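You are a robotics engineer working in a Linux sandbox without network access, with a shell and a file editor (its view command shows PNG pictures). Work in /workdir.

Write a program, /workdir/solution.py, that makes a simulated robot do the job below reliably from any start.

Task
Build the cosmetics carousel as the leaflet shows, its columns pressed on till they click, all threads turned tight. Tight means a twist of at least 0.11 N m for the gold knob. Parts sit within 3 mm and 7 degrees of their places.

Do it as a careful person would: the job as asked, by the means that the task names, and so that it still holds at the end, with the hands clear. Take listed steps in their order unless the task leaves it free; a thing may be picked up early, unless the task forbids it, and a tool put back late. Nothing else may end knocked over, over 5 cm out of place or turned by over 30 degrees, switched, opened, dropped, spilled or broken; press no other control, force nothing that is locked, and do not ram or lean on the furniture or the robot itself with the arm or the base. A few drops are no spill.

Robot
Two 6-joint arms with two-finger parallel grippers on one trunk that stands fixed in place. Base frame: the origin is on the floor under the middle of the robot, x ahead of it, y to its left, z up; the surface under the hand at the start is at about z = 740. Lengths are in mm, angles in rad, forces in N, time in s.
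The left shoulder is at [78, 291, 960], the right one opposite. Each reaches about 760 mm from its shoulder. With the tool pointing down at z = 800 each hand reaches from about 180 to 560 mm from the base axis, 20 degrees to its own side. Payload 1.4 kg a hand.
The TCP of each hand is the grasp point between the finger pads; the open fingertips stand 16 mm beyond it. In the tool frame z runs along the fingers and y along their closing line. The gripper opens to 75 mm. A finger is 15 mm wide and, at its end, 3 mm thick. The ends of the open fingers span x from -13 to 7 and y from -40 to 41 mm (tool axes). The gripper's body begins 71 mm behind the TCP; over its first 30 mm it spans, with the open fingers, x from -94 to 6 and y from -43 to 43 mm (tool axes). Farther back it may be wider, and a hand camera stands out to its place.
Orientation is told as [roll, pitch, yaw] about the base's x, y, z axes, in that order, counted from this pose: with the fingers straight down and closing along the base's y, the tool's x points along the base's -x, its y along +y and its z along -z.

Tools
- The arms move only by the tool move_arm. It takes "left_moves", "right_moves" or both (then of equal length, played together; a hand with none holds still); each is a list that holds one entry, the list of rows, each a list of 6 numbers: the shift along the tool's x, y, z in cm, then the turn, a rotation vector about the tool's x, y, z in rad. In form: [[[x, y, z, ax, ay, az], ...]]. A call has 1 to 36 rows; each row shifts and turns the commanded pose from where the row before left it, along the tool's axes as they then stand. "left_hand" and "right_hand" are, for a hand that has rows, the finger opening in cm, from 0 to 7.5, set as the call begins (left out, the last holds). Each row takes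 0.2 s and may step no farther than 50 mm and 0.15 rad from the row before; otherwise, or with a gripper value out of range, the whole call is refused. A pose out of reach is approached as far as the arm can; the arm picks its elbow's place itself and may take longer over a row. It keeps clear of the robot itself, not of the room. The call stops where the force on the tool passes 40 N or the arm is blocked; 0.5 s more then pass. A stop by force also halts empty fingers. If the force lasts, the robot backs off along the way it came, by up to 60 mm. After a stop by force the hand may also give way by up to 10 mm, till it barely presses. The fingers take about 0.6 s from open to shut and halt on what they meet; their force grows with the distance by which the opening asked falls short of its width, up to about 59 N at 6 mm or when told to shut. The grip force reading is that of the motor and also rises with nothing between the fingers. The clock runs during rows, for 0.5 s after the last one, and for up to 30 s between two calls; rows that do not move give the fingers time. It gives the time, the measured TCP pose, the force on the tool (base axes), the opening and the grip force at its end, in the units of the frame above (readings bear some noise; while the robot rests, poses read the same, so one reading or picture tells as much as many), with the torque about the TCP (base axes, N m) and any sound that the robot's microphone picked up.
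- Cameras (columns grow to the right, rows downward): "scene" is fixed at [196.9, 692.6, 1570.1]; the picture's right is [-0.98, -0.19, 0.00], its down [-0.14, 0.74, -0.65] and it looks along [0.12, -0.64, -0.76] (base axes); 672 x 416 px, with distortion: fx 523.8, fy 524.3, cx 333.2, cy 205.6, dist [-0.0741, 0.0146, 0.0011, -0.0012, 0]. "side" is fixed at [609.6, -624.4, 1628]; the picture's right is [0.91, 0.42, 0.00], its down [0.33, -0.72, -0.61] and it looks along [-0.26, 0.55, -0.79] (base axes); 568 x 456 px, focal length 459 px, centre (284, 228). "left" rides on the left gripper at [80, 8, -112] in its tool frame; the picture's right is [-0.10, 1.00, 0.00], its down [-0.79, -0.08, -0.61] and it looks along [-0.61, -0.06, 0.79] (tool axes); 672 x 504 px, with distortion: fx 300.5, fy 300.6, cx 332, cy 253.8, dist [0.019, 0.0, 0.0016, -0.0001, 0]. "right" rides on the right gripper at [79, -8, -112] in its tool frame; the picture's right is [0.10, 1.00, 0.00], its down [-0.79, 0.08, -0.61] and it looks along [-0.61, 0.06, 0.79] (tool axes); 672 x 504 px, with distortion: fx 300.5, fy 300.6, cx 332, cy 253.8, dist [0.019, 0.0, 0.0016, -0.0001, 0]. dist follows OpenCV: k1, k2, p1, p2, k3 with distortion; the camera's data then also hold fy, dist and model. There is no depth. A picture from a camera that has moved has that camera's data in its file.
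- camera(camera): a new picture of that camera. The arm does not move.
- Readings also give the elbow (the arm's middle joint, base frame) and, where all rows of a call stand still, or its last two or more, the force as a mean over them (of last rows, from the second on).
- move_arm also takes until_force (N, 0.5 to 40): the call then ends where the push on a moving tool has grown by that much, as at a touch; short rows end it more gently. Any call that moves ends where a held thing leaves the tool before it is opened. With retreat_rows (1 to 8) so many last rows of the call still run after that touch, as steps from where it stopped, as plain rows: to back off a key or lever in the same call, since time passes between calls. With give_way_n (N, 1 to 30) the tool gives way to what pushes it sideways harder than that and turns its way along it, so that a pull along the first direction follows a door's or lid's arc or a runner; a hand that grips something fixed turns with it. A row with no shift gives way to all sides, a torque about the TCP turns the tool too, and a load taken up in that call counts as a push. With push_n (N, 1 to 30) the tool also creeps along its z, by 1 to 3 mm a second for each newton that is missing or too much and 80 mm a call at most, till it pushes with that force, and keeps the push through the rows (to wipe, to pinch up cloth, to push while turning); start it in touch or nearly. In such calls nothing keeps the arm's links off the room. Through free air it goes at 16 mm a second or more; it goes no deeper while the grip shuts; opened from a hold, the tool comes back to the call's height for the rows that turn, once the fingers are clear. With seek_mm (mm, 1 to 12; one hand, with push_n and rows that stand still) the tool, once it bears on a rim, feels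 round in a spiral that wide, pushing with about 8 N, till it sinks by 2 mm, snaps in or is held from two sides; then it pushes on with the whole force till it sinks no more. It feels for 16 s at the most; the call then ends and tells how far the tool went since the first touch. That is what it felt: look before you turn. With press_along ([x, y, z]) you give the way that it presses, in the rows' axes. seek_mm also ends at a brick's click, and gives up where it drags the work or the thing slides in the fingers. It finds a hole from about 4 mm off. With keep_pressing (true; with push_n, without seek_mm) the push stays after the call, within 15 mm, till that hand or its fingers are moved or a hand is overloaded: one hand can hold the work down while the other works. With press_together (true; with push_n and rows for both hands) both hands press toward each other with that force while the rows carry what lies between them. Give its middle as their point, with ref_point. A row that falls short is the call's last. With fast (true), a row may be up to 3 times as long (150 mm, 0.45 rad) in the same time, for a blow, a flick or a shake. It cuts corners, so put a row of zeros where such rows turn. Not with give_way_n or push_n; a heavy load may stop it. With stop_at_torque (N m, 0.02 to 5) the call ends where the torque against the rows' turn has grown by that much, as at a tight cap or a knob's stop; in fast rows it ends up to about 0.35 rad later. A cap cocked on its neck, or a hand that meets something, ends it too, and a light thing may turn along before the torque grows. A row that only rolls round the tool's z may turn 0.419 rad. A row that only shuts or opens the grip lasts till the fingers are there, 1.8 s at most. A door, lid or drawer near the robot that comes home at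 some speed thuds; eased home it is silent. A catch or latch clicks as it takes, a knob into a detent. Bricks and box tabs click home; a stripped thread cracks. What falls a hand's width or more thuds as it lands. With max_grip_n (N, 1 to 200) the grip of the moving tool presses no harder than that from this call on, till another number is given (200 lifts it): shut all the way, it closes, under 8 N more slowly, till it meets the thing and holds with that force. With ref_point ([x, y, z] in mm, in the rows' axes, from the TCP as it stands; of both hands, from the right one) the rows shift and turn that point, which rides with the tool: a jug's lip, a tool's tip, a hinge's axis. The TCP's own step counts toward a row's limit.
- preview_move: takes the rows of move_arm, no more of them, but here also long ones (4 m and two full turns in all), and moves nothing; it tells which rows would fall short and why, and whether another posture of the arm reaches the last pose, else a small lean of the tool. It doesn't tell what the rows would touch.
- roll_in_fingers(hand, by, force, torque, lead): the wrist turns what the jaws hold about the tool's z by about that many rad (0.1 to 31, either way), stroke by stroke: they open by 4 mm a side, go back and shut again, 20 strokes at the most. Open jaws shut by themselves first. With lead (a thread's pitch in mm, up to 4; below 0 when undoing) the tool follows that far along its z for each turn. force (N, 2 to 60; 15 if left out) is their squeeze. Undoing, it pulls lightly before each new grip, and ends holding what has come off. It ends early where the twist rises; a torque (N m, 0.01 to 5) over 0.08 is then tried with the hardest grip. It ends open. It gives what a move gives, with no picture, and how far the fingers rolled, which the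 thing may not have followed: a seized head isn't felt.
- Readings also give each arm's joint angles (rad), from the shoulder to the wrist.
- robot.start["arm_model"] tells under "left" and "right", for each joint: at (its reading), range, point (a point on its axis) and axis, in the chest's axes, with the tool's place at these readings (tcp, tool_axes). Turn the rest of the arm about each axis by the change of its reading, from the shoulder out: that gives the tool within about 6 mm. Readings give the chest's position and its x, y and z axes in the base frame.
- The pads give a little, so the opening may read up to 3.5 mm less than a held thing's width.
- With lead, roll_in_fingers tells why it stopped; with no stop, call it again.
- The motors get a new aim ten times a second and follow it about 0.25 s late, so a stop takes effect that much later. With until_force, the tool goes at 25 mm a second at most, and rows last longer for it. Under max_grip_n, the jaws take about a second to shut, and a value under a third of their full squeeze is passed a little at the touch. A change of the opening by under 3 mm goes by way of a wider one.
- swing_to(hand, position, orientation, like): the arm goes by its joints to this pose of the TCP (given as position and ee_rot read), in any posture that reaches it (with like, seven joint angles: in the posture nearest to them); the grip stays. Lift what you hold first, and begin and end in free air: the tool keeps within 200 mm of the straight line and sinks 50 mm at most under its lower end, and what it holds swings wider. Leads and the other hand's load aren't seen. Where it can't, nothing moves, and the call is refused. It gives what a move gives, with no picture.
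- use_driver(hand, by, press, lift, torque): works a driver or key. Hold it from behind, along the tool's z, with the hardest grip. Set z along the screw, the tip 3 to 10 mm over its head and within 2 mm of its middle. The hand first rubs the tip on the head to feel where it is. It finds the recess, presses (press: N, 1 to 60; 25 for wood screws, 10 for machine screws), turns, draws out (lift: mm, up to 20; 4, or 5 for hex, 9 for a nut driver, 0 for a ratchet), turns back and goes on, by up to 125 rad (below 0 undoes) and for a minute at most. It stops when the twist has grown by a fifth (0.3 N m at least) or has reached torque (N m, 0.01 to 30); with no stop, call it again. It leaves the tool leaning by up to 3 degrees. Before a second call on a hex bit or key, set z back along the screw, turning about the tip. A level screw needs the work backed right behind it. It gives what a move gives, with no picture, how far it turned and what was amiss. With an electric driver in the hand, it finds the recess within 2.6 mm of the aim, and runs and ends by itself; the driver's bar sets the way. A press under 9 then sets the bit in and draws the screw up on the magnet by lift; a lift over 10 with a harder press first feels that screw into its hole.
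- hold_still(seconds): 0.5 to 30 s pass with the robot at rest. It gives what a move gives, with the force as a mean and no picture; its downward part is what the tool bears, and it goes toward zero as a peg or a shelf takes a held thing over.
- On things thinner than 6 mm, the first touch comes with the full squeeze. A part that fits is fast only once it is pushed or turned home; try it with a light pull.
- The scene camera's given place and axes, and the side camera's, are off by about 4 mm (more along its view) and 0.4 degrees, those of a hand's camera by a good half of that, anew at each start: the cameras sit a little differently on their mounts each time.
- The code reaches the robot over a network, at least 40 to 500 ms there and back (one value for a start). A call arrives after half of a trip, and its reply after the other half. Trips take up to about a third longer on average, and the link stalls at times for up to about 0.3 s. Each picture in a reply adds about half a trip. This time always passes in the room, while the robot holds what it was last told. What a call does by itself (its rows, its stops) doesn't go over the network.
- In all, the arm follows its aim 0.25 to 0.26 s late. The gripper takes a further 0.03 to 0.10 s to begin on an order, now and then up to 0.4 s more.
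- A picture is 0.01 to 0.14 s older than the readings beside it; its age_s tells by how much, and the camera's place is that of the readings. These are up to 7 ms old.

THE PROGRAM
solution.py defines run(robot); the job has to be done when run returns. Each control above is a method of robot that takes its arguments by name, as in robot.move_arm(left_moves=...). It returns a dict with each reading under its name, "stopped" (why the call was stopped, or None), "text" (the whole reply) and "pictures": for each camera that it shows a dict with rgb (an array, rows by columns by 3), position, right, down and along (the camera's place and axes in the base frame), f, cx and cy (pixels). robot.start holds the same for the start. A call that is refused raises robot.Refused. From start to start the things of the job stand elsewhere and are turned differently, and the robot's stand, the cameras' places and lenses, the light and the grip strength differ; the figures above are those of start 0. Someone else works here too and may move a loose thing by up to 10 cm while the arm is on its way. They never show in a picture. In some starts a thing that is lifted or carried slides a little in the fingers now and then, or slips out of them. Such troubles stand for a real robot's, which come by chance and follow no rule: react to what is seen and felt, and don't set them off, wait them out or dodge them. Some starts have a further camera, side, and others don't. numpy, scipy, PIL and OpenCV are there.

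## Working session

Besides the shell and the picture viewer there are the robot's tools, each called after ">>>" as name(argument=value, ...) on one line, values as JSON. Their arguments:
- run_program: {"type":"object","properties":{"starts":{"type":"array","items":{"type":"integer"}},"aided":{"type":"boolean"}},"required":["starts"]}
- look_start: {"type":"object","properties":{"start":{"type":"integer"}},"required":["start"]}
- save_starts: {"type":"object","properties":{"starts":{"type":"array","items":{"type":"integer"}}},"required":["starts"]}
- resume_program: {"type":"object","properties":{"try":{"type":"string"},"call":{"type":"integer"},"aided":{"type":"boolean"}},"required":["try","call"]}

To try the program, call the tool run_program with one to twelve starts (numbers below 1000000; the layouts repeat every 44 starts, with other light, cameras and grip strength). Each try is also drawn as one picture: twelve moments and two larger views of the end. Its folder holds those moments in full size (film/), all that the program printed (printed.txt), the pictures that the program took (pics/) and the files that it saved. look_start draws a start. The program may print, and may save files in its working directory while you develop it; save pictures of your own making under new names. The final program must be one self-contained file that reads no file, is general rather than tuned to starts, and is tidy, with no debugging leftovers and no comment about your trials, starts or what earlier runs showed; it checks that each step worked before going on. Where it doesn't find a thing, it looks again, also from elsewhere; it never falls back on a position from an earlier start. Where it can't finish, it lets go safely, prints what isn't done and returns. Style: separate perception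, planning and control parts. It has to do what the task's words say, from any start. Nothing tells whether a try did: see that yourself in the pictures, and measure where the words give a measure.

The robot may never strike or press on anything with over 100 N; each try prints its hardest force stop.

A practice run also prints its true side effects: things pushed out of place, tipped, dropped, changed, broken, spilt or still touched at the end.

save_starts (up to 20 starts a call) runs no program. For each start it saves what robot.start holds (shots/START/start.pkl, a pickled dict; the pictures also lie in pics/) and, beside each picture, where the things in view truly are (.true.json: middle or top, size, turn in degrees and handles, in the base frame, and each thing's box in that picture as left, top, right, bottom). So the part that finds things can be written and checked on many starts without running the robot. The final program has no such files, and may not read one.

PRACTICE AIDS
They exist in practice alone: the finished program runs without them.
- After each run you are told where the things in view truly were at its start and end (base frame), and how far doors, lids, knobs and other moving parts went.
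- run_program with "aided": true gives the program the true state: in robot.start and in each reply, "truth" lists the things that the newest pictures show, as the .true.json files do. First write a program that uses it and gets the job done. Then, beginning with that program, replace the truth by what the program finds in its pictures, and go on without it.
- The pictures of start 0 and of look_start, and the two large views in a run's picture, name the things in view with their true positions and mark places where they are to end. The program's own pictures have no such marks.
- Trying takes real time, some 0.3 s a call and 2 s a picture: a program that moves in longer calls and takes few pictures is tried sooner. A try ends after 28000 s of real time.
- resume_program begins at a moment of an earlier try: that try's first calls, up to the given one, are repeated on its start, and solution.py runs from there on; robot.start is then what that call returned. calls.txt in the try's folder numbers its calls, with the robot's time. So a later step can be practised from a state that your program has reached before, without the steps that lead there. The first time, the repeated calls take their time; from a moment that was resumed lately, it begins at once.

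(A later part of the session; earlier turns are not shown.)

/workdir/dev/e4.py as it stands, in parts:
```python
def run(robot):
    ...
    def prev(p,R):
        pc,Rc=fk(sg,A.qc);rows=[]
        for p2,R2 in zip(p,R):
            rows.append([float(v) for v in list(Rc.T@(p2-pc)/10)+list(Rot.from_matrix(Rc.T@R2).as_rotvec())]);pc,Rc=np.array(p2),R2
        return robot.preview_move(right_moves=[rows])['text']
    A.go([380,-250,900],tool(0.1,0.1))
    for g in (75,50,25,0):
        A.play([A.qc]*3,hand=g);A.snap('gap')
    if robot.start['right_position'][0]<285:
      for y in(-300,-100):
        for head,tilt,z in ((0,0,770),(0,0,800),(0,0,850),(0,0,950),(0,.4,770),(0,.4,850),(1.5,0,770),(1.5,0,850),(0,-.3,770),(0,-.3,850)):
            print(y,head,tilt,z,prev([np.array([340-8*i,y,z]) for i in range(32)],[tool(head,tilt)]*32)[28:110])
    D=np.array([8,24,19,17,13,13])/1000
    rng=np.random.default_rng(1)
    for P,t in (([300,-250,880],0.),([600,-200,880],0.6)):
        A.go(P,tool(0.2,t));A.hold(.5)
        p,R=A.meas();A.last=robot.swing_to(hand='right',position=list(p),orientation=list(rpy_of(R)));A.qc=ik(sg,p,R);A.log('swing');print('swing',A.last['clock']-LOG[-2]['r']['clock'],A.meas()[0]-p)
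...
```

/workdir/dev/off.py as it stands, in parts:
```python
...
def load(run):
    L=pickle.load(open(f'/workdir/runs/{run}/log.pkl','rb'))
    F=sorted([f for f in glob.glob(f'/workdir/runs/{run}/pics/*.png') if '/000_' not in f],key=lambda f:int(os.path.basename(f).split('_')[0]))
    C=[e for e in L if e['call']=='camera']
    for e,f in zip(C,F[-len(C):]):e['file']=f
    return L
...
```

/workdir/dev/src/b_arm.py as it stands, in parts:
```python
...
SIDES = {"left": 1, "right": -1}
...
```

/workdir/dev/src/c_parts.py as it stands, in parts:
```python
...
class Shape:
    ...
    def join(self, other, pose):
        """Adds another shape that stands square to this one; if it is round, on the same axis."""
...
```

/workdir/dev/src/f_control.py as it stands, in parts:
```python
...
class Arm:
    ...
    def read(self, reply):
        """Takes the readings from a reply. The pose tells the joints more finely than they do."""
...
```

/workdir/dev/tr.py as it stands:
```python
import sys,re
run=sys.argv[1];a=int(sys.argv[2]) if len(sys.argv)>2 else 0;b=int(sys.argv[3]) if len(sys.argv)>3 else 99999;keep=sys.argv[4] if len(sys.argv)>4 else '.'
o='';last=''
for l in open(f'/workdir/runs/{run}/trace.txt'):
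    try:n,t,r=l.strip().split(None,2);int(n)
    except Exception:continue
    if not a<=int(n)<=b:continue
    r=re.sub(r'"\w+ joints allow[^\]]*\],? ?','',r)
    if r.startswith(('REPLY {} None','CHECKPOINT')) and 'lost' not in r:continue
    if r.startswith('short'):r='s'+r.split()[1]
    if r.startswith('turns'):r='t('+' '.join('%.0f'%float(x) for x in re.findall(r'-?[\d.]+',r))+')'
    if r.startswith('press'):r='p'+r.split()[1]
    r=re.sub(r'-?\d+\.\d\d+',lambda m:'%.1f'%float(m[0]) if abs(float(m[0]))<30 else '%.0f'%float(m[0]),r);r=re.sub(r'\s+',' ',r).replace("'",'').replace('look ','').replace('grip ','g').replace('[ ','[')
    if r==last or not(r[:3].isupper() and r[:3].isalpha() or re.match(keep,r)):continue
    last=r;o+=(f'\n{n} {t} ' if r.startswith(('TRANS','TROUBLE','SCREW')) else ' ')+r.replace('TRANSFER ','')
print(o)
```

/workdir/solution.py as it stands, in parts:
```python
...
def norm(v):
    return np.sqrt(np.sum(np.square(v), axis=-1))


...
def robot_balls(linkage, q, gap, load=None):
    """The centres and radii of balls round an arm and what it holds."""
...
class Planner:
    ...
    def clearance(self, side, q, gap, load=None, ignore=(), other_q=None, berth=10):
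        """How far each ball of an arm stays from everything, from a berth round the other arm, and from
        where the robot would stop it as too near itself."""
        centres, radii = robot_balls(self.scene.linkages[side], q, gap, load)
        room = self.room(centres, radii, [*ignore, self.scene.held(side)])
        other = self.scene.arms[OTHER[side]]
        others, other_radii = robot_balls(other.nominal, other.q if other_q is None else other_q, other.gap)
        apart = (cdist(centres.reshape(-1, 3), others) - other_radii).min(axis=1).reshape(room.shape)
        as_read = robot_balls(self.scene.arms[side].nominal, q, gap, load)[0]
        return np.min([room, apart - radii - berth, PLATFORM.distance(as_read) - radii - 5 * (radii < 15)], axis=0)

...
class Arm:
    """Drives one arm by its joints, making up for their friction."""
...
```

```bash
cd /workdir; cat > dev/tg.py <<'E'
exec(open('/workdir/dev/off.py').read())
run=sys.argv[1];a,b=map(int,sys.argv[2:4]);L=load(run)
for e in L[a:b]:
    o=e['out']
    if 'left_position' not in o:continue
    f=lambda k,d=1,m=1:' '.join(f'{m*x:.{d}f}' for x in o[k])
    print(e['n'],e['call'][:2],e.get('side',' ')[0],*[f"|{f(s+'_position')} y{o[s+'_ee_rot'][2]:.2f} F {f(s+'_ft_force')} T {f(s+'_wrist_torque',0,100)}" for s in SIDES],o.get('heard') or '')
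E
grep -E "KNOB" runs/018_start13215/trace.txt | tail -2; python dev/tg.py 018_start13215 690 716;  grep -E "KNOB" runs/018_start13211/trace.txt | tail -2; python dev/tg.py 018_start13211 712 733
```

```text
689 1538s KNOB 37.5  [-0.46  0.05  0.64]
701 1566s KNOB 38.6  [ 0.05 -0.37  0.33]
690 sw   |460.6 50.4 823.9 y-1.53 F 0.0 0.3 1.0 T -10 2 -5 |456.7 -32.5 1021.6 y-0.28 F 0.2 0.5 -0.6 T -1 -1 -1 
691 mo r |460.6 50.4 823.9 y-1.53 F 0.3 1.0 0.0 T -10 2 3 |466.3 -33.7 1018.3 y1.76 F -1.0 -0.1 0.0 T 0 1 -2 
692 mo   |460.6 50.4 823.9 y-1.53 F 0.1 -0.8 0.9 T -11 5 -3 |466.2 -33.5 1018.4 y1.76 F 0.1 0.3 1.1 T -2 3 0 
693 mo r |460.6 50.4 823.9 y-1.53 F -0.1 0.7 0.7 T -20 8 0 |465.4 -33.7 1018.9 y1.55 F 1.4 -0.4 2.8 T 3 4 5 
694 mo r |460.7 50.4 823.9 y-1.53 F 0.3 1.1 0.6 T -20 11 -4 |463.9 -35.1 1019.9 y1.36 F -1.0 -0.8 1.5 T 5 -3 7 
695 mo r |460.7 50.4 824.0 y-1.53 F 0.9 0.3 -0.5 T -28 25 -5 |462.4 -35.2 1020.3 y1.16 F -0.1 -1.2 3.5 T 2 1 15 
696 mo r |460.6 50.4 824.1 y-1.53 F 0.7 0.4 0.5 T -30 12 -8 |461.2 -35.5 1021.1 y0.95 F -0.9 -0.5 1.1 T 2 2 16 pop
697 mo r |460.7 50.5 824.3 y-1.53 F 1.3 1.7 -0.7 T -42 14 -11 |459.7 -36.1 1021.9 y0.76 F -0.6 -1.5 1.9 T 8 4 22 
698 mo r |461.2 50.7 824.3 y-1.54 F 0.6 1.3 0.4 T -33 4 -21 |460.3 -34.6 1021.6 y0.66 F 0.0 0.2 1.9 T -1 7 29 snap
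699 mo r |461.3 50.6 824.3 y-1.54 F 0.5 0.5 0.7 T -18 -5 -19 |460.7 -34.8 1022.1 y0.66 F -0.3 -0.6 1.4 T 0 5 15 
700 mo   |461.1 50.7 824.3 y-1.54 F -0.6 0.5 1.1 T 0 -4 -6 |460.8 -34.9 1022.1 y0.66 F 1.1 0.0 0.2 T -1 2 3 pop
702 mo   |461.0 50.7 824.2 y-1.54 F -0.2 0.1 0.2 T -14 -1 -6 |461.0 -34.9 1022.0 y0.66 F 0.9 0.7 0.1 T -2 -3 0 
703 mo r |460.9 50.8 824.1 y-1.54 F 0.0 0.4 -0.2 T -25 1 -7 |459.3 -34.2 1019.9 y0.66 F -0.5 -0.4 7.0 T 6 -2 4 snap
704 mo r |460.9 50.7 824.1 y-1.54 F -0.9 0.8 -0.4 T -25 4 -5 |460.5 -34.2 1022.0 y0.66 F 0.9 -0.5 2.0 T -4 5 2 
705 mo   |460.8 50.7 824.1 y-1.54 F -0.7 0.4 -0.4 T -16 2 -8 |460.5 -34.2 1022.0 y0.66 F 0.8 -0.2 1.6 T -1 0 -2 
706 mo   |460.8 50.7 824.1 y-1.54 F 0.1 0.3 0.7 T -13 2 -2 |460.4 -34.2 1022.0 y0.66 F -0.1 0.6 0.2 T -2 2 -4 
707 mo r |460.8 50.6 824.1 y-1.54 F -0.1 0.6 0.4 T -12 -5 -2 |436.7 -49.0 1054.1 y0.67 F -1.1 -1.2 -1.6 T 2 -6 1 
709 mo   |461.0 51.0 824.0 y-1.54 F 0.6 0.0 -0.1 T -1 0 -4 |436.8 -49.0 1054.2 y0.67 F -0.8 -0.9 -0.9 T 0 0 0 
710 mo l |461.2 79.3 857.0 y-1.54 F -0.3 -0.5 -0.7 T 3 -1 0 |436.8 -49.0 1054.4 y0.67 F -0.3 -0.8 -0.7 T 0 -2 -1 
712 sw   |461.2 79.3 857.0 y-1.54 F 0.8 -0.6 -0.1 T 1 -1 0 |437.0 -49.2 1054.5 y0.67 F -0.4 -0.1 -0.1 T 1 -6 3 
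713 mo r |461.0 79.4 856.9 y-1.54 F 0.6 0.6 -0.2 T -3 0 1 |279.2 -418.9 1029.9 y-0.51 F 0.8 0.7 0.9 T 2 0 -1 
714 sw   |461.0 79.3 856.9 y-1.54 F 0.4 0.2 0.1 T 0 3 -3 |279.1 -419.0 1029.9 y-0.51 F -0.2 0.3 -1.3 T 1 1 -2 
715 mo l |551.2 99.0 848.2 y-1.37 F 0.1 0.3 0.1 T 3 -5 0 |279.1 -419.0 1029.9 y-0.51 F -0.3 -0.1 -0.3 T 1 3 -4 
711 1551s KNOB 37.4  [ 0.65 -0.94 -0.37]
724 1580s KNOB 38.7  [ 0.54 -0.54 -0.16]
712 sw   |384.3 -120.2 831.3 y-0.19 F 0.4 0.1 -0.5 T -2 -1 -4 |464.1 -135.1 1016.7 y-0.50 F 0.9 -1.1 -0.3 T -1 2 1 
713 mo r |384.3 -120.2 831.3 y-0.19 F 0.0 0.1 0.1 T 0 1 2 |473.1 -135.8 1015.5 y1.52 F 1.1 0.1 1.0 T 0 1 -2 
714 mo   |384.3 -120.2 831.3 y-0.19 F 1.1 0.3 -0.4 T -1 -1 3 |472.9 -135.6 1015.5 y1.52 F 1.8 0.6 1.9 T 0 -7 2 
715 mo r |384.3 -120.2 831.3 y-0.19 F -0.1 -0.3 0.9 T 3 -1 2 |472.2 -136.5 1015.7 y1.31 F 0.8 0.7 1.5 T -2 -1 -3 
716 mo r |384.3 -120.2 831.3 y-0.19 F 0.3 -0.5 0.6 T -1 2 4 |471.4 -137.3 1015.9 y1.11 F 0.0 0.4 1.3 T 0 -3 4 
717 mo r |384.3 -120.2 831.3 y-0.19 F -0.1 0.6 -0.3 T 0 -3 -3 |471.0 -137.5 1016.0 y0.91 F 0.5 0.2 1.8 T -3 -2 -1 pop, pop
718 mo r |384.3 -120.2 831.3 y-0.19 F 0.5 -0.3 0.2 T 2 1 -5 |469.9 -137.4 1016.5 y0.71 F 0.5 0.9 1.8 T -2 1 9 snap, snap
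719 mo r |384.3 -120.2 831.3 y-0.19 F 0.8 0.6 -0.1 T -2 2 -8 |468.2 -138.0 1016.3 y0.51 F -0.1 0.1 0.9 T -4 -4 12 pop
720 mo r |384.3 -120.1 831.3 y-0.19 F 0.2 -0.1 0.3 T 0 -5 -10 |467.6 -137.4 1016.0 y0.32 F -0.2 0.7 0.7 T -1 -4 17 snap, pop
721 mo r |384.4 -120.1 831.3 y-0.19 F -0.3 1.5 0.6 T -5 -3 -9 |467.3 -137.4 1016.0 y0.22 F -1.7 -0.8 1.6 T -4 1 17 snap
722 mo r |384.4 -120.1 831.3 y-0.19 F 0.2 0.9 0.2 T -1 -1 -12 |467.5 -137.6 1016.4 y0.22 F -0.4 -0.2 0.7 T 1 2 14 
723 mo   |384.4 -120.1 831.3 y-0.19 F -0.7 0.2 -0.6 T -2 3 -2 |467.5 -137.7 1016.4 y0.22 F 0.2 -0.4 0.7 T 2 2 3 
725 mo   |384.3 -120.1 831.3 y-0.19 F -0.3 -0.5 0.4 T 4 2 -2 |467.5 -137.7 1016.4 y0.22 F 0.6 0.0 0.4 T 0 1 -2 
726 mo r |384.3 -120.2 831.3 y-0.19 F 0.5 -0.5 0.1 T 0 0 -5 |446.4 -140.9 1055.1 y0.21 F -1.1 -0.4 -0.2 T -2 0 -4 
728 mo   |384.3 -120.2 831.4 y-0.19 F 0.1 0.6 -0.4 T -2 -4 2 |446.4 -140.9 1055.0 y0.21 F -0.1 -0.3 -0.5 T 2 0 1 
729 mo l |349.3 -109.0 855.1 y-0.19 F -0.2 -0.6 0.0 T -1 2 -2 |446.5 -140.8 1055.1 y0.21 F -0.9 -1.1 -0.2 T 0 0 -5 
731 sw   |349.5 -108.8 855.0 y-0.19 F 0.3 -0.9 -0.6 T -5 0 -2 |446.6 -141.2 1055.1 y0.21 F -0.3 -0.1 0.4 T 1 -1 0 
732 mo r |349.4 -108.7 855.0 y-0.19 F 0.1 -0.2 -0.3 T 0 0 1 |278.4 -419.2 1030.1 y-0.49 F -1.0 0.4 -0.3 T -1 -2 3 
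```

```bash
cd /workdir; grep -c snap runs/018_start13222/trace.txt; grep heard runs/018_start13222/trace.txt | head -8 | cut -c1-60; python dev/tg.py 018_start13222 843 860;  python dev/tg.py 018_start13222 884 900; sed -n 1,25p dev/sh.py
```

```text
10
326 612s   REPLY {'heard': 'snap'} None
533 941s   REPLY {'heard': 'snap'} None
580 1026s   REPLY {'heard': 'snap'} None
839 1569s   REPLY {'heard': 'pop'} None
846 1581s   REPLY {'heard': 'snap'} None
848 1586s   REPLY {'heard': 'pop'} None
849 1588s   REPLY {'heard': 'snap'} None
852 1592s   REPLY {'heard': 'pop, pop, pop'} None
843 sw   |502.4 -114.5 819.1 y-0.38 F 1.1 -0.5 0.3 T -1 1 0 |574.3 -152.0 1014.9 y-0.61 F 0.4 0.8 0.6 T 1 4 1 
844 mo r |502.3 -114.5 819.1 y-0.38 F 0.9 -0.7 -0.2 T 0 1 2 |572.1 -157.7 1017.0 y1.01 F 1.3 0.4 0.7 T 4 2 1 
845 mo   |502.3 -114.5 819.1 y-0.38 F 0.6 1.6 -0.8 T 1 0 -2 |572.1 -157.7 1016.9 y1.01 F 0.0 1.3 0.0 T -1 3 2 
846 mo r |502.3 -114.5 819.1 y-0.38 F 0.3 -0.3 -0.2 T -1 -1 -1 |572.1 -157.0 1016.9 y0.81 F 2.9 0.3 3.2 T -2 3 5 snap
847 mo r |502.4 -114.5 819.1 y-0.38 F 0.1 0.5 -0.7 T -1 -1 -8 |571.6 -156.3 1016.7 y0.62 F -2.1 -0.8 1.7 T -2 13 10 
848 mo r |502.4 -114.4 819.1 y-0.38 F -0.1 0.8 0.4 T -2 -3 -12 |572.1 -154.6 1016.5 y0.42 F 1.9 -0.8 2.5 T -3 5 16 pop
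849 mo r |502.4 -114.4 819.1 y-0.38 F 0.0 0.7 0.3 T 1 -3 -10 |572.9 -154.1 1016.4 y0.21 F 1.8 0.5 2.6 T -2 0 18 snap
850 mo r |502.5 -114.3 819.1 y-0.39 F -0.8 0.6 0.8 T -1 0 -17 |573.0 -152.6 1016.3 y0.12 F 0.1 -0.5 1.7 T -1 -3 28 
851 mo r |502.5 -114.3 819.1 y-0.39 F 0.3 0.7 1.1 T -2 -6 -17 |573.2 -152.6 1016.8 y0.13 F 0.4 -0.5 1.6 T -1 8 21 
852 mo   |502.4 -114.3 819.1 y-0.39 F 0.3 -1.2 -0.6 T 2 -3 4 |573.1 -152.2 1016.8 y0.13 F 1.7 -0.1 0.4 T 2 1 1 pop, pop, pop
854 mo   |502.4 -114.4 819.1 y-0.39 F 0.3 -0.3 0.0 T 0 -1 -1 |573.1 -152.2 1016.8 y0.13 F 1.0 -0.1 1.4 T 1 0 3 
855 mo r |502.4 -114.4 819.1 y-0.39 F 0.4 0.1 -0.2 T -4 1 0 |572.3 -152.6 1014.0 y0.14 F -0.5 -1.2 6.3 T 9 -10 2 snap, snap
856 mo r |502.4 -114.4 819.1 y-0.39 F 0.2 0.1 0.7 T 0 0 -1 |570.6 -152.9 1011.7 y0.14 F 2.0 -0.1 13.1 T 6 -7 -3 
857 mo   |502.4 -114.4 819.1 y-0.39 F -0.3 0.0 1.6 T 1 -6 0 |572.7 -152.4 1015.5 y0.13 F 0.2 -0.1 2.5 T -1 11 -1 
858 sw   |502.4 -114.4 819.1 y-0.39 F 0.0 0.2 1.0 T 2 -3 0 |573.4 -152.6 1017.0 y0.13 F 0.3 -0.3 1.2 T 1 8 1 
859 mo l |502.4 -114.4 819.1 y-0.39 F 0.1 0.5 -0.2 T 3 -4 -4 |573.4 -152.6 1017.0 y0.13 F 0.8 0.2 0.4 T 3 5 2 
884 sw   |501.3 -114.4 818.5 y-0.40 F 0.2 -0.2 0.2 T 1 -2 3 |571.0 -155.2 1016.9 y0.56 F 0.3 -0.1 0.6 T 6 0 4 
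885 mo r |501.3 -114.4 818.5 y-0.40 F 0.4 -0.6 -0.1 T -3 0 1 |571.8 -157.1 1018.6 y0.81 F -5.4 -0.7 -2.1 T 0 -2 -3 
886 mo   |501.3 -114.3 818.5 y-0.40 F 0.7 -1.0 -0.7 T 2 -1 0 |572.0 -156.8 1022.4 y0.82 F 4.1 1.1 2.5 T -2 6 -1 
887 mo r |501.3 -114.3 818.5 y-0.40 F 0.2 0.5 -0.4 T 0 0 0 |572.1 -155.3 1021.7 y0.61 F -1.6 -0.8 2.0 T -5 7 6 
888 mo r |501.4 -114.3 818.5 y-0.40 F 0.1 0.3 0.4 T 1 2 -1 |573.2 -154.9 1021.8 y0.41 F 0.8 0.4 5.3 T -4 8 -4 
889 mo r |501.4 -114.3 818.5 y-0.40 F 0.0 1.4 0.7 T 0 4 -2 |573.0 -154.4 1021.6 y0.21 F -0.6 -0.5 2.2 T -5 2 5 
890 mo r |501.4 -114.0 818.5 y-0.40 F 0.3 -1.1 0.5 T 2 4 -5 |574.2 -153.5 1021.4 y0.02 F 3.6 0.8 6.3 T -7 11 15 
891 mo r |501.4 -113.8 818.5 y-0.41 F 0.2 1.5 -0.2 T -1 2 -13 |574.5 -152.0 1021.1 y-0.17 F 1.8 0.2 5.1 T -3 2 27 
892 mo r |501.5 -113.7 818.5 y-0.41 F 0.1 0.4 0.1 T -2 -1 -18 |574.6 -151.8 1020.6 y-0.27 F -2.3 -1.4 1.6 T 0 0 33 
893 mo r |501.5 -113.7 818.5 y-0.41 F 0.1 -0.2 0.6 T -3 -3 -17 |574.5 -151.6 1021.5 y-0.26 F 0.8 -0.1 0.5 T 1 1 25 
894 mo   |501.4 -113.9 818.5 y-0.41 F 0.1 0.1 0.4 T 2 -2 1 |573.9 -151.5 1021.7 y-0.26 F -1.4 0.3 -1.2 T 1 0 4 pop
896 mo   |501.4 -113.9 818.5 y-0.41 F 0.2 0.0 0.1 T 0 -2 2 |573.9 -151.4 1021.8 y-0.26 F -0.9 -1.0 0.2 T 0 -5 3 
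897 mo r |501.4 -113.9 818.5 y-0.41 F 0.1 0.5 -0.5 T 1 1 -1 |573.4 -150.9 1019.4 y-0.25 F 2.2 1.5 8.2 T 5 -3 2 snap
898 mo r |501.4 -113.9 818.5 y-0.41 F -0.4 -1.1 -0.1 T 0 3 3 |572.1 -151.2 1017.5 y-0.25 F 0.9 0.0 12.6 T 3 -7 -2 
899 mo r |501.4 -114.0 818.5 y-0.41 F -0.1 0.4 -0.3 T -2 0 2 |571.4 -150.8 1015.6 y-0.24 F -2.0 -1.5 14.6 T 7 -14 4 
# sh.py RUN n[,crop cx,cy,half] ... : logged looks with the belief drawn over them
exec(open('/workdir/dev/off.py').read())
def restore(L,e):
    job=Job.__new__(Job);oi=Hands.__init__
    def init(s,r):s.arms={k:Arm(r,k,[]) for k in SIDES};s.scene=Scene(s.arms,r.start['pictures']);s.planner=Planner(s.scene);s.views={}
    Hands.__init__=init;job.__init__(types.SimpleNamespace(start=L[0]['out'],Refused=OSError));Hands.__init__=oi
    sc=job.scene;st=e['state']
    for t,(p,h,b,seat,seen,m) in zip(sc.things,st['things']):t.pose,t.holder,t.base,t.seat,t.seen,t.misses=p,h,None if b is None else sc.things[b],seat,seen,m
    for k,(m,er) in st['err'].items():sc.linkages[k]=Linkage(k,m,er);vars(sc.arms[k]).update(st['arms'][k]);sc.postures[k]=sc.arms[k].q
    sc.covariance=e['cov'].astype(float);b,T=st['mat'];sc.mat=(Shape().box(*b[1][:2],0,MAT_TOP).done(),T)
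    return job
if __name__=='__main__' and sys.argv[0].endswith('sh.py'):
  ims=[];raw=False;cols=3;W=448
  for a in sys.argv[1:]:
    if '_' in a:run=a;L=load(run);continue
    if a=='raw':raw=not raw;continue
    if a=='big':cols=2;W=672;continue
    v=list(map(int,a.split(',')));e=[e for e in L if 'state' in e and e['n']>=v[0]][0];sc=restore(L,e).scene
    view=sc.view(e['side'],pic(run,e,e['side']));k=max(1,round(W/2/v[3])) if len(v)>1 else 1
    im=draw(view,[] if raw else sc.bodies(),k,False)
    if len(v)>1:x,y,h=v[1:];im=im[max(0,int(k*(y-h*.56))):int(k*(y+h*.56)),max(0,k*(x-h)):k*(x+h)]
    else:im=im[:376]
    im=cv2.resize(im,(W,int(W*.56)),interpolation=cv2.INTER_AREA);cv2.putText(im,f"{run[9:]}:{e['n']}",(3,12),0,.45,(255,0,255));ims.append(im)
  sheet(ims,min(cols,len(ims)))
```

View /workdir/runs/018_start13227/film.png

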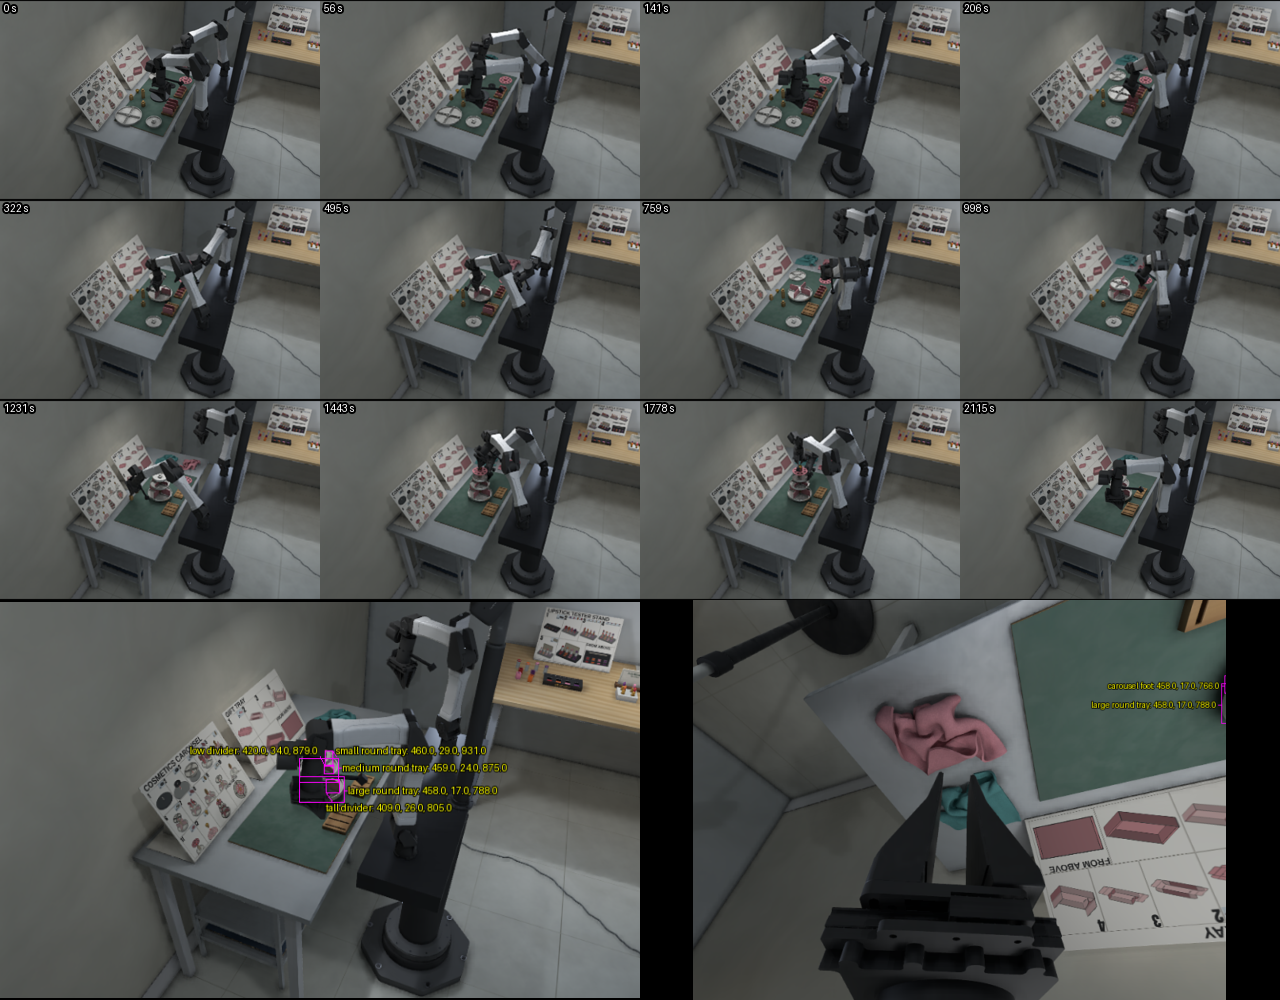

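```bash
cd /workdir; python - <<'E'
import pickle,glob,re
for f in sorted(glob.glob('runs/01[45678]*/log.pkl')):
    L=pickle.load(open(f,'rb'));n=0;s=[]
    for e in L:
        h=e['out'].get('heard')
        if h:
            n+=h.count('snap')-h.count('pop');s.append(f"{e['n']}{'' if e['call']=='move_arm' else e['call'][:2]}:"+''.join({'snap':'+','pop':'-'}.get(w.strip(),w) for w in h.split(','))+str(n))
    if any('-' in x for x in s):print(f[5:-8],' '.join(s))
E
```

```text
015_start44 180:+1 340:+2 389:+3 404:thud3 481:--1 483:+2 485:+3 606:--1 631:-0 642:++2 644:-1 648:+2 743:-1 774:+2 802:--0 807:+1
015_start45 215:+1 363:+2 407:+3 486:-2 490:+3 623:-2 652:+3 735:-2 739:+-2 759:+3
015_start46 258:+1 403:+2 443:+3 514:--1 518:++3 637:-2 638sw:+3 671:-2 676:-+2 706:+3 732:-2 745sw:thud thud2
015_start48 188:+1 350:+2 398:+3 487:-2 491:+3 612:-2 644:-+2 674:+3 700:--1 739:++3 741:--1 746:++3 748:-2 755:+3 756:-2 761:+3 763:--1 768:++3 770:-2 775:+3 777:---0 782:++2 814:--0
015_start50 205:+1 369:+2 465:+3 538:--1 542:++3 675:--1 676sw:+2 677:-1 703:++3 705:--1 710:++-2 714:+--1 748:++3 750:--1 756sw:+2
015_start52 375:+1 527:+2 595:+3 666:--1 669:+2 670:+3 843:-2 851:+--1 874:++3 902:-2 929:+-2 930sw:-1
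015_start53 199:+1 344:+2 387:+3 452:--1 455:+2 456:+3 577:-2 581:+3 582:--1 583sw:+2 614:+3 653:-2 657:+3 658:-2 684:+3 686:--1 691:+2 719:+3 721:-2 726:+-2
018_start13211 236:+1 437:+2 478:+3 717:--1 718:++3 719:-2 720:+-2 721:+3
018_start13215 233:+1 424:+2 470:+3 696:-2 698:+3 700:-2 703:+3
018_start13222 326:+1 533:+2 580:+3 839:-2 846:+3 848:-2 849:+3 852:---0 855:++2 894:-1 897:+2 948:-1 949:+2 951:--0 954:++2 1008:--0 1011:++2
018_start13226 268:+1 469:+2 524:+3 782:-2 783:+3
018_start13227 475:+1 683:+2 726:+3 998:-2 1059:+-2 1087:-+2
018_start13228 249:+1 459:+2 501:+3 713:-2 714:-+2 717:+3
018_start13229 272:+1 510:+2 567:+3 809:--1 810:+2 811:-1 812:++-2 813:+3 815:-2 818:+3
018_start13234 271:+1 467:+2 516:+3 723:-2 724:+-2 725:+3 726:-2 727:-1 728:-0 729:++2 732:+3
018_start13241 235:+1 431:+2 511:+3 776:-2 778:-1 779:++3 781:--1 785:++3
```

```bash
cd /workdir; for r in 0 4; do grep -E "heard|CHECKPOINT|TRANSFER" runs/014_start$r/trace.txt | cut -c1-50 | tr '\n' ';'; echo; grep TOR runs/014_start$r/trace.txt | tail -4 | cut -c1-20| tr '\n' ';'; done; echo; n=$(grep TOR runs/014_start4/trace.txt | tail -2 | head -1 | cut -d' ' -f1); python dev/tg.py 014_start4 $((n-3)) $((n+12)); grep -n -A14 "def plate_shape\|def column_shape\|def hub" dev/src/c_parts.py | cut -c1-140; sed -n 236,266p dev/src/c_parts.py
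```

```text
30 62s CHECKPOINT survey lost: ;30 62s TRANSFER gk19 [ 242. -235.  748.] r 27 tilt;
190 518s TOR 4 [ 1. ;198 535s TOR 17 [ 1.;206 551s TOR 22 [ 2.;214 567s TOR 17 [ 1.;30 65s CHECKPOINT survey lost: ;30 65s TRANSFER gk19 [ 655. -248.  748.] r 27 tilt;
190 534s TOR 10 [ 2.;198 551s TOR 18 [-1.;206 567s TOR 21 [ 0.;214 583s TOR 34 [-2.;
203 sw   |279.1 419.9 1031.2 y0.50 F -0.4 -1.2 -0.6 T -1 -1 0 |387.2 -497.7 791.6 y0.76 F -0.5 -0.4 0.0 T -1 1 1 
204 mo r |279.1 419.9 1031.2 y0.50 F 0.0 -0.1 0.2 T 4 -1 -1 |387.2 -496.4 796.3 y1.25 F -0.5 -0.2 0.5 T -1 -3 -5 
205 mo   |279.1 419.9 1031.2 y0.50 F -0.6 -0.5 0.0 T 1 5 3 |387.7 -496.2 796.4 y1.25 F -1.1 0.5 -0.6 T 1 -2 0 
206 mo r |279.1 419.9 1031.2 y0.50 F -0.2 1.0 -0.4 T 5 -4 0 |382.9 -495.4 792.4 y0.79 F 0.1 -0.1 15.5 T 0 -10 21 
207 mo r |279.1 419.9 1031.2 y0.50 F 0.1 0.5 -0.4 T -1 -3 0 |385.3 -495.6 794.5 y0.80 F 0.0 -0.2 4.2 T -6 -9 10 
208 mo   |279.1 419.9 1031.2 y0.50 F -0.5 0.4 -0.3 T 1 1 0 |385.6 -495.1 794.6 y0.80 F -0.5 -0.8 0.2 T 3 -2 3 
210 mo   |279.1 419.9 1031.2 y0.50 F -0.2 -0.5 -0.4 T -2 -2 0 |385.4 -495.2 794.5 y0.80 F 1.3 0.6 0.6 T 1 -2 2 
211 sw   |279.1 419.9 1031.2 y0.50 F 0.0 -0.5 0.4 T -1 -2 0 |385.4 -495.5 794.6 y0.80 F 0.4 -1.6 -0.7 T 2 4 3 
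212 mo r |279.1 419.9 1031.2 y0.50 F 0.0 -0.4 0.2 T 1 0 -3 |388.5 -496.1 796.3 y1.19 F 0.2 -0.6 0.8 T -2 1 -2 
213 mo   |279.2 419.9 1031.2 y0.50 F -0.3 0.0 -0.2 T -1 -3 2 |388.1 -495.7 796.2 y1.19 F 1.3 -1.0 -0.9 T 1 2 2 
214 mo r |279.1 419.9 1031.2 y0.50 F 0.5 -0.1 -0.1 T 2 -4 -1 |383.6 -493.3 793.1 y0.73 F -1.6 0.0 16.0 T 1 -15 34 
215 mo r |279.2 419.9 1031.2 y0.50 F 0.1 0.1 0.9 T -4 1 0 |384.9 -495.3 795.0 y0.74 F -0.7 1.5 1.8 T -13 -6 0 
216 mo   |279.1 419.9 1031.2 y0.50 F 0.1 0.0 -0.5 T 2 0 -7 |385.0 -495.4 795.2 y0.74 F -0.2 -0.4 0.4 T -2 -5 0 
150:def plate_shape():
151-    shape = Shape("pink").turned([(52.1, 0.6), (52.1, 4.45), (0, 4.45)], 56).tube(0, 52, 0, 4.4)
152-    shape.turned([(0, 0.6), (51.9, 0.6), (51.9, 2)], 56, weight=0.5)
153-    shape.turned([(12, 4.45), (12, 19), (0, 19)], 4, weight=0.5).box(12, 12, 4, 19)
154-    shape.turned([(2.9, 19), (2.9, 30.3), (2.2, 31), (0, 31)], 16, weight=0.4).tube(0, 2.6, 19, 30.6)
155-    hole = Shape().turned([(9, 4.45), (7.7, 4.45), (7.7, 0)], 10, weight=0.3)
156-    for pose in turn(Z, (np.arange(8) + 0.5) * np.pi / 4):
157-        shape.join(hole, pose @ shift([36, 0, 0]))
158-    return shape.done()
159-
160-
161:def column_shape(height):
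162-    shape = Shape("bamboo").turned([(0, 0), (10.9, 0), (10.9, height), (0, height)], 4)
163-    shape.turned([(7.5, 5), (7.5, 0), (10.9, 0)], 4, weight=0.6)
164-    return add_peg(shape.box(11, 11, 0, height), height).done()
165-
166-
167-def knob_shape():
168-    head = [(10.3 + 3.1 * np.cos(a), 14.4 + 3.7 * np.sin(a)) for a in np.linspace(-QUARTER, 0, 4)]
169-    head += [(10.3 + 3.1 * np.cos(a), 22.8 + 2.1 * np.sin(a)) for a in np.linspace(0, QUARTER, 4)]
170-    shape = Shape("gold").turned([(7.5, 10.7), *head, (0, 24.9)], 40)
171-    shape.turned([(3.5, 0), (7.5, 0), (7.5, 10.7)], 24, weight=0.8)
172-    shape.line([3.4, -1, 0], [3.4, 1, 0], -UP, [-1, 0, 0], 1, 0.3, bright=True, copies=16)
173-    return shape.tube(0, 7.5, 0, 10.7).tube(0, 12.2, 12.2, 24).done()
174-
175-
    period: float = QUARTER  # the turn about its z that leaves it the same; 0 if it is round


AROUND = range(0, 360, 15)
COLUMN_RESTS = np.r_[resting(range(0, 90, 22), (0, 180)), resting(AROUND, (60, 80, 90, 100, 120))]
DIVIDER_RESTS = np.r_[resting(range(0, 180, 15)), resting(AROUND, (45, 70, 90), (90,))]
TRAY_RESTS = resting(range(0, 90, 18))
KNOB_RESTS = np.r_[resting([0], (0, 180)), resting(AROUND[::2], (65, 90, 120, 150))]
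RACK_RESTS = resting(range(0, 180, 10))

FOOT = Kind("foot", foot_shape(), resting([0]), (12, 66, 80), (28, 16, 2), 0)
RING = Kind("glide ring", ring_shape(), resting([0]), (6, 26, 36), (10.5, 58, 0.2), 0)
LARGE_TRAY = Kind("large tray", tray_shape(90, True), TRAY_RESTS, (10, 85, 98), (31, 14, 1.1))
MEDIUM_TRAY = Kind("medium tray", tray_shape(70, True), TRAY_RESTS, (10, 65, 78), (31, 14, 0.7))
SMALL_TRAY = Kind("small tray", tray_shape(52, False), TRAY_RESTS, (10, 48, 60), (31, 14, 0.4))
PLATE = Kind("brush plate", plate_shape(), resting(range(0, 90, 15)), (4, 49, 58), (16.5, 24, 0.4))
LONG_COLUMN = Kind("long column", column_shape(65), COLUMN_RESTS, (9, 9, 45), (55, 22, 0.2))
SHORT_COLUMN = Kind("short column", column_shape(35), COLUMN_RESTS, (9, 9, 35), (30, 22, 0.1))
KNOB = Kind("gold knob", knob_shape(), KNOB_RESTS, (12, 8, 28), (19, 27, 0.2), 0)
TALL_DIVIDER = Kind("tall divider", divider_shape(36.5, 57.7), DIVIDER_RESTS, (4, 24, 55), (45, 4, 0.2), np.pi)
LOW_DIVIDER = Kind("low divider", divider_shape(26.5, 33.7), DIVIDER_RESTS, (4, 14, 40), (25, 4, 0.1), np.pi)
TALL_RACK = Kind("rack of the tall dividers", rack_shape(42.6), RACK_RESTS, (20, 50, 95), (), np.pi)
LOW_RACK = Kind("rack of the low dividers", rack_shape(32.6), RACK_RESTS, (16, 45, 85), (), np.pi)
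DIVIDERS, COLUMNS = (TALL_DIVIDER, LOW_DIVIDER), (LONG_COLUMN, SHORT_COLUMN)
ASIDE = (RING, *DIVIDERS)  # parts that the next one is not fitted to

PLATFORM = Shape().box(165, 435, 775, 860, at=(-2, 0)).done()
for mount_y in (300, -300):
    PLATFORM.box(48, 48, 860, 1000, at=(60, mount_y))
```

```bash
cd /workdir; tail -qn1 runs/014_start0/printed.txt runs/014_start4/printed.txt; python - <<'E'
import os,glob
for r in ('13211','13226','13215','13228'):
    d=f'runs/018_start{r}/';t0=os.path.getmtime(d+'solution.py');o=[];ps=0;pt=t0
    for l in open(d+'trace.txt'):
        if 'CHECKPOINT' in l:
            w=l.split();t=os.path.getmtime(d+f'ck{w[0]}.pkl');s=int(w[1][:-1]);o.append(f'{w[3]}:{t-pt:.0f}/{s-ps}');ps,pt=s,t
    t=os.path.getmtime(d+'trace.txt');print(r,*o,f'end:{t-pt:.0f}/{int(l.split()[1][:-1])-ps}')
E
grep -h "other arm" runs/*/trace.txt | wc -l; grep -l "other arm" runs/*/trace.txt
cat > /tmp/oa.py <<'E'
exec(open('/workdir/dev/off.py').read())
for f in sorted(glob.glob('/workdir/runs/01[5678]*/log.pkl')):
    L=pickle.load(open(f,'rb'));R=types.SimpleNamespace(start=L[0]['out']);A={k:Arm(R,k,[]) for k in SIDES};m=(999,)
    for e in L:
        o=e['out']
        if 'left_position' not in o or norm(np.subtract(o['left_position'],o['right_position']))>350:continue
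        for a in A.values():a.read(o)
        (c,r),(d,s)=[robot_balls(a.nominal,a.q,a.gap) for a in A.values()];D=cdist(c,d)-r[:,None]-s
        x=(round(D.min()),e['n'],*map(int,np.unravel_index(D.argmin(),D.shape)))
        if any('other arm' in str(v) for k,v in o.items() if 'reach' in k):print('HIT',f[14:-8],x,[v for k,v in o.items() if 'reach' in k])
        m=min(m,x)
    if m[0]<16:print(f[14:-8],m,end='; ')
E
python /tmp/oa.py
```

```text
real 1274 cpu 39 sim 569
real 1399 cpu 40 sim 585
13211 survey:259/69 gr15:111/68 lt1:105/59 td5:119/59 td6:115/63 td7:136/67 td8:156/68 lc16:116/49 mt2:133/51 ld13:246/70 ld12:185/64 ld11:249/70 ld10:293/70 sc18:210/49 st14:206/49 sc17:209/43 bp3:292/53 gk19:624/120 td5:3909/448 end:28/22
13226 survey:219/64 gr15:108/67 lt1:147/83 td5:85/40 td6:104/58 td7:138/61 td8:124/54 lc16:165/70 mt2:149/58 ld13:160/56 ld12:202/64 ld11:170/52 ld10:214/52 sc17:189/44 st14:213/53 sc18:276/59 bp3:387/78 gk19:393/73 td5:3948/446 end:28/24
13215 survey:220/74 gr15:109/69 lt1:98/58 td5:124/56 td6:131/75 td7:132/64 td8:160/65 lc16:111/53 mt2:120/46 ld10:174/56 ld11:250/85 ld12:213/63 ld13:267/67 sc17:265/57 st14:217/52 sc18:238/53 bp3:329/58 gk19:314/56 td7:3815/474 end:35/27
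13228 survey:181/68 gr15:94/67 lt1:107/55 td8:123/57 td7:140/66 td6:143/74 td5:173/75 lc16:106/49 mt2:142/59 ld13:184/63 ld12:227/72 ld11:216/69 ld10:340/78 sc18:209/49 st14:214/52 sc17:188/39 bp3:325/60 gk19:322/55 td6:4261/428 end:40/27
1
runs/017_start8814/trace.txt
015_start52 (9, 768, 8, 31); 016_start4438 (4, 247, 23, 32); HIT 017_start8814 (24, 480, 64, 10) ['row 15 (row 15: the arm would meet the other arm; short by 9.0 mm and 0.017 rad)']
018_start13211 (13, 706, 10, 31); 018_start13222 (11, 838, 10, 31); 
```

```bash
cd /workdir; echo == 25; n=$(grep "CHECKPOINT mt" runs/018_start13225/trace.txt | cut -d' ' -f1); python dev/tr.py 018_start13225 $n 9999 | cut -c1-330; echo == 38; python dev/tr.py 018_start13238 0 9999 'g' | cut -c1-300 | grep -v ' td'; echo == 29; python dev/tr.py 018_start13229 50 140 | cut -c1-200
```

```text
== 25
 r lc16!:0/0 OK [-0.0 0.2 1.0 0.3 -0.6 -0.0]
247 479s ld13 [218. -84. 752.] r 4 tilt 15 r mt2!:0/0
250 486s TROUBLE the low divider is not where it was r mt2:65/65
255 499s ld13 [218. -84. 752.] l 4 tilt 15 l mt2!:0/0
258 507s TROUBLE the low divider is not where it was r mt2!:0/0
263 519s ld13 [218. -84. 752.] l 4 tilt 8 l mt2!:87/21 REPLY {left hand out of reach, approached as far as the arm can: "row 6 (row 6: the arm would meet the robots body; short by 9.0 mm and 0.0 rad)"} None
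269 533s TROUBLE the left arm stopped: out of reach
272 546s ld13 [218. -84. 752.] r 4 tilt 15 r mt2!:0/0
275 551s TROUBLE the low divider is not where it was r mt2:67/65
280 566s ld13 [218. -84. 752.] l 4 tilt 15 l mt2!:0/0
283 573s TROUBLE the low divider is not where it was r mt2!:0/0
288 586s ld13 [218. -84. 752.] l 4 tilt 7 l mt2!:90/21 REPLY {left hand out of reach, approached as far as the arm can: "row 6 (row 6: the arm would meet the robots body; short by 9.0 mm and 0.0 rad)"} None
294 600s TROUBLE the left arm stopped: out of reach
297 615s ld13 [218. -84. 752.] r 4 tilt 15 r mt2!:0/0
300 620s TROUBLE the low divider is not where it was
300 620s TROUBLE the low divider is not in its place
== 38
 CHECKPOINT survey lost: mt2 bp3 gr15 sc18 SEARCH gr15 (array([478., -185., 748.]), np.float64(0.0))
36 101s gr15 [478. -185. 748.] r 58 tilt 30 g(0, 200) 55.5 g(73.5,) 73.9 SEARCH sc18 (array([581., -79., 753.]), np.float64(1.3))
74 166s sc18 [581. -79. 753.] r 22 tilt 38 via
77 177s TROUBLE the short column is not where it was
83 188s sc18 [580. -79. 753.] r 22 tilt 53 via g(0, 200) 21.3 g(39.3,) 39.0 SEARCH bp3 (array([418., -339., 748.]), np.float64(0.0))
112 243s gk19 [720. -34. 767.] r 15 tilt 57 via g(0, 200) 14.8 g(32.8,) 32.1
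134 303s lt1 [596. 245. 749.] l 14 tilt 45 g(0, 200) 13.2 g(31.2,) 31.2
404 690s lc16 [561. 96. 747.] l 22 tilt 45 g(0, 200) 21.0 REPLY {heard: snap} None g(39.0,) 39.2
== 29
 g(73.5,) 73.7 r f0:94/98 OK [0.2 0.3 -0.1 0.1 -0.1 -0.1 ]
52 125s lc16 [639. -83. 748.] r 22 tilt 38 via r f0:90/55 t(2 -4 -4 -6) g(0, 200) 21.0 r f0:98/23 lc16*:87/59 p2 g(39.0,) 39.1 r f0:89/74
68 158s lt1 [589. 243. 748.] l 14 tilt 45 l f0!:0/0 t(4 -6 -3 -6) g(0, 200) 13.1 l f0!:0/0 lt1*:76/94 l f0!:91/19 lt1*:78/94 l f0!:0/0 lt1*:79/94 t(8 -2 1 -0) low 3.1 3.2 s0.0 p8 g(31.1,) 31.3 l f0!:0
94 206s td5 [394. -17. 752.] r 4 tilt 15 r lt1:79/62 t(-6 1 3 4) g(0, 200) 3.1 r lt1:74/67 td5*:88/51 l lt1:78/84 td5*:87/78 ACROSS True [0.2 -0.2 -0.4 0.2 1.1 0.1] l lt1:78/84 td5*:87/78 r lt1:84/72 
140 265s td6 [393. 17. 752.] r 4 tilt 30
```

```bash
cd /workdir; echo == 39; python dev/tr.py 018_start13239 0 9999 'g' | cut -c1-260 | grep  -E 'sc1|short'; echo == 41;  python dev/tr.py 018_start13241 0 9999 'g' | cut -c1-260 | grep  -E 'sc1|short'; echo == 27; python dev/tr.py 018_start13227 70 460 's|low' | cut -c1-900
```

```text
== 39
487 802s sc18 [705. -300. 749.] r 22 tilt 46 via g(0, 200) 21.3 g(39.2,) 39.1
503 833s sc18 [529. -336. 759.] r 22 tilt 15 g(0, 200) 21.0 ACROSS True [-0.1 -0.0 0.9 0.1 -1.1 0.0] REPLY {heard: snap} None g(39.0,) 38.9
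570 956s TROUBLE no hand can bring the short column to its place SEARCH sc17 (array([731., -167., 751.]), np.float64(1.6))
586 997s TROUBLE no hand can bring the short column to its place SEARCH sc17 (array([715., -130., 748.]), np.float64(1.6))
593 1017s TROUBLE no hand can bring the short column to its place SEARCH sc17 (array([715., -131., 747.]), np.float64(1.6))
600 1041s TROUBLE no hand can bring the short column to its place SEARCH sc17 (array([718., -130., 747.]), np.float64(1.6))
606 1063s TROUBLE no hand can bring the short column to its place SEARCH sc17 (array([717., -129., 745.]), np.float64(1.6))
612 1086s TROUBLE no hand can bring the short column to its place SEARCH sc17 (array([698., -187., 781.]), np.float64(2.2))
618 1107s sc17 [698. -187. 781.] r 22 tilt 62 via
622 1125s TROUBLE the short column is not where it was
622 1125s TROUBLE the short column is not in its place
== 41
414 716s sc17 [491. -240. 748.] r 22 tilt 30 g(0, 200) 20.9 REPLY {heard: snap} None g(38.9,) 39.0
464 808s sc18 [718. 83. 740.] l 22 tilt 53 skew-1
467 819s TROUBLE the short column is out of reach
467 819s TROUBLE no hand can bring the short column to its place SEARCH sc18 (array([711., 92., 746.]), np.float64(0.2))
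473 839s sc18 [711. 92. 746.] l 22 tilt 58 skew0.3 g(0, 200) 21.2 ACROSS True [-3.0 0.0 5. -0.8 -8.0 -0.3] REPLY {heard: snap} None g(39.1,) 39.1
== 27
 low 2.9 0.1 s0.6
82 193s td5 [323. 83. 752.] l 4 tilt 15 ACROSS True [0.3 0.1 -0.1 -0.1 0.2 0.1] low 2.0 -2.3 s2.6
114 243s td6 [323. 117. 752.] l 4 tilt 15 ACROSS True [-0.0 0.0 -0.1 0.1 0.2 -0.4] low 1.1 s10.3 ACROSS True [-0.2 -0.1 0.5 0.1 -0.5 -0.1] low 1.9 1.3 s10.4 ACROSS True [-0.5 -0.1 0.3 0.1 -0.6 -0.2] low 2.7 2.1 s12.1 ACROSS True [-0.6 0. -0.1 0.0 -0.5 0.0] low 2.6 2.2 s10.0 ACROSS True [-0.5 -0.1 0.5 0.1 -0.6 -0.0] low 1.7 1.1 s11.6 ACROSS True [1.2 -0.1 0.4 0.1 0.5 0.1] low 2.0 0.8 s10.5 ACROSS True [0.3 0.1 -0.5 -0. 0.5 0.0]
251 433s TROUBLE the tall divider does not go in ACROSS True [0.2 -0.1 0.1 0.1 0.2 -0.1] low 1.4 0.8 s9.9 ACROSS True [0.4 -0.0 -0.1 0.0 -0.5 -0.0] low 1.5 1.3 s7.6 ACROSS True [0.1 0.0 0.1 -0.0 -0.1 0. ] low 2.1 0.8 s0.8
328 546s td7 [323. 152. 752.] l 4 tilt 23 ACROSS True [0.0 -0.2 0.1 0.2 0.2 0.0] low -1.1 s1.3
366 610s td8 [323. 186. 752.] l 4 tilt 15 ACROSS True [-3.0 0.2 1.3 -0.1 -1.7 -0.3] SLIDE True SLIDE False low 0.8 SLIDE False s6.3
413 685s TROUBLE the tall divider does not sit in its place
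415 691s td8 [445. -22. 784.] r 4 tilt 30 ACROSS True [0.4 -0.2 -0.9 0.1 0.5 0.2] low 1.1 s2.4
459 758s lc16 [561. 85. 748.] l 22 tilt 30
```

```bash
cd /workdir; python dev/tr.py 018_start13229 480 620 'g|t' | cut -c1-200; python dev/sh.py 018_start13225 250 258 266 018_start13227 806 830 900 018_start13239 586 600 622
```

```text
 t(-0 -6 10 0) g(0, 200) 29.1 g(75.0,) 74.9
486 849s TROUBLE the fingers did not close on the short column
486 849s sc18 [687. -16. 748.] l 22 tilt 55 skew0.7 t(2 -3 6 2) g(0, 200) 30.0 g(65.6,) 65.5
495 868s TROUBLE the fingers did not close on the short column
495 868s sc18 [689. -18. 748.] l 22 tilt 59 skew0.3 t(-1 -22 12 -2) g(0, 200) 21.1 t(9 -1 2 0) REPLY {heard: snap} None g(39.0,) 39.1
514 907s st14 [400. 286. 748.] l 14 tilt 44 t(1 0 -8 -6) g(0, 200) 12.9 t(-0 1 4 -3) t(3 6 6 -1) t(-1 -4 2 -0) g(30.9,) 30.9
548 975s sc17 [707. -116. 749.] r 22 tilt 52 t(-1 -5 -7 2) g(0, 200) 21.0 t(8 10 -7 -1) t(8 -2 -1 -1) REPLY {heard: snap} None g(39.0,) 39.2
572 1019s bp3 [393. -339. 748.] r 24 tilt 38 t(1 3 0 0) g(0, 200) 22.8 t(5 -0 4 -1) t(4 -1 1 -1) g(40.8,) 41.1
600 1076s gk19 [609. 38. 749.] l 27 tilt 53 t(0 -2 11 -3) g(0, 200) 25.9 t(3 -5 -0 -3) t(4 0 -8 -2) t(4 -0 -3 -4) t(4 0 -3 -4) t(4 0 -5 -6)
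```

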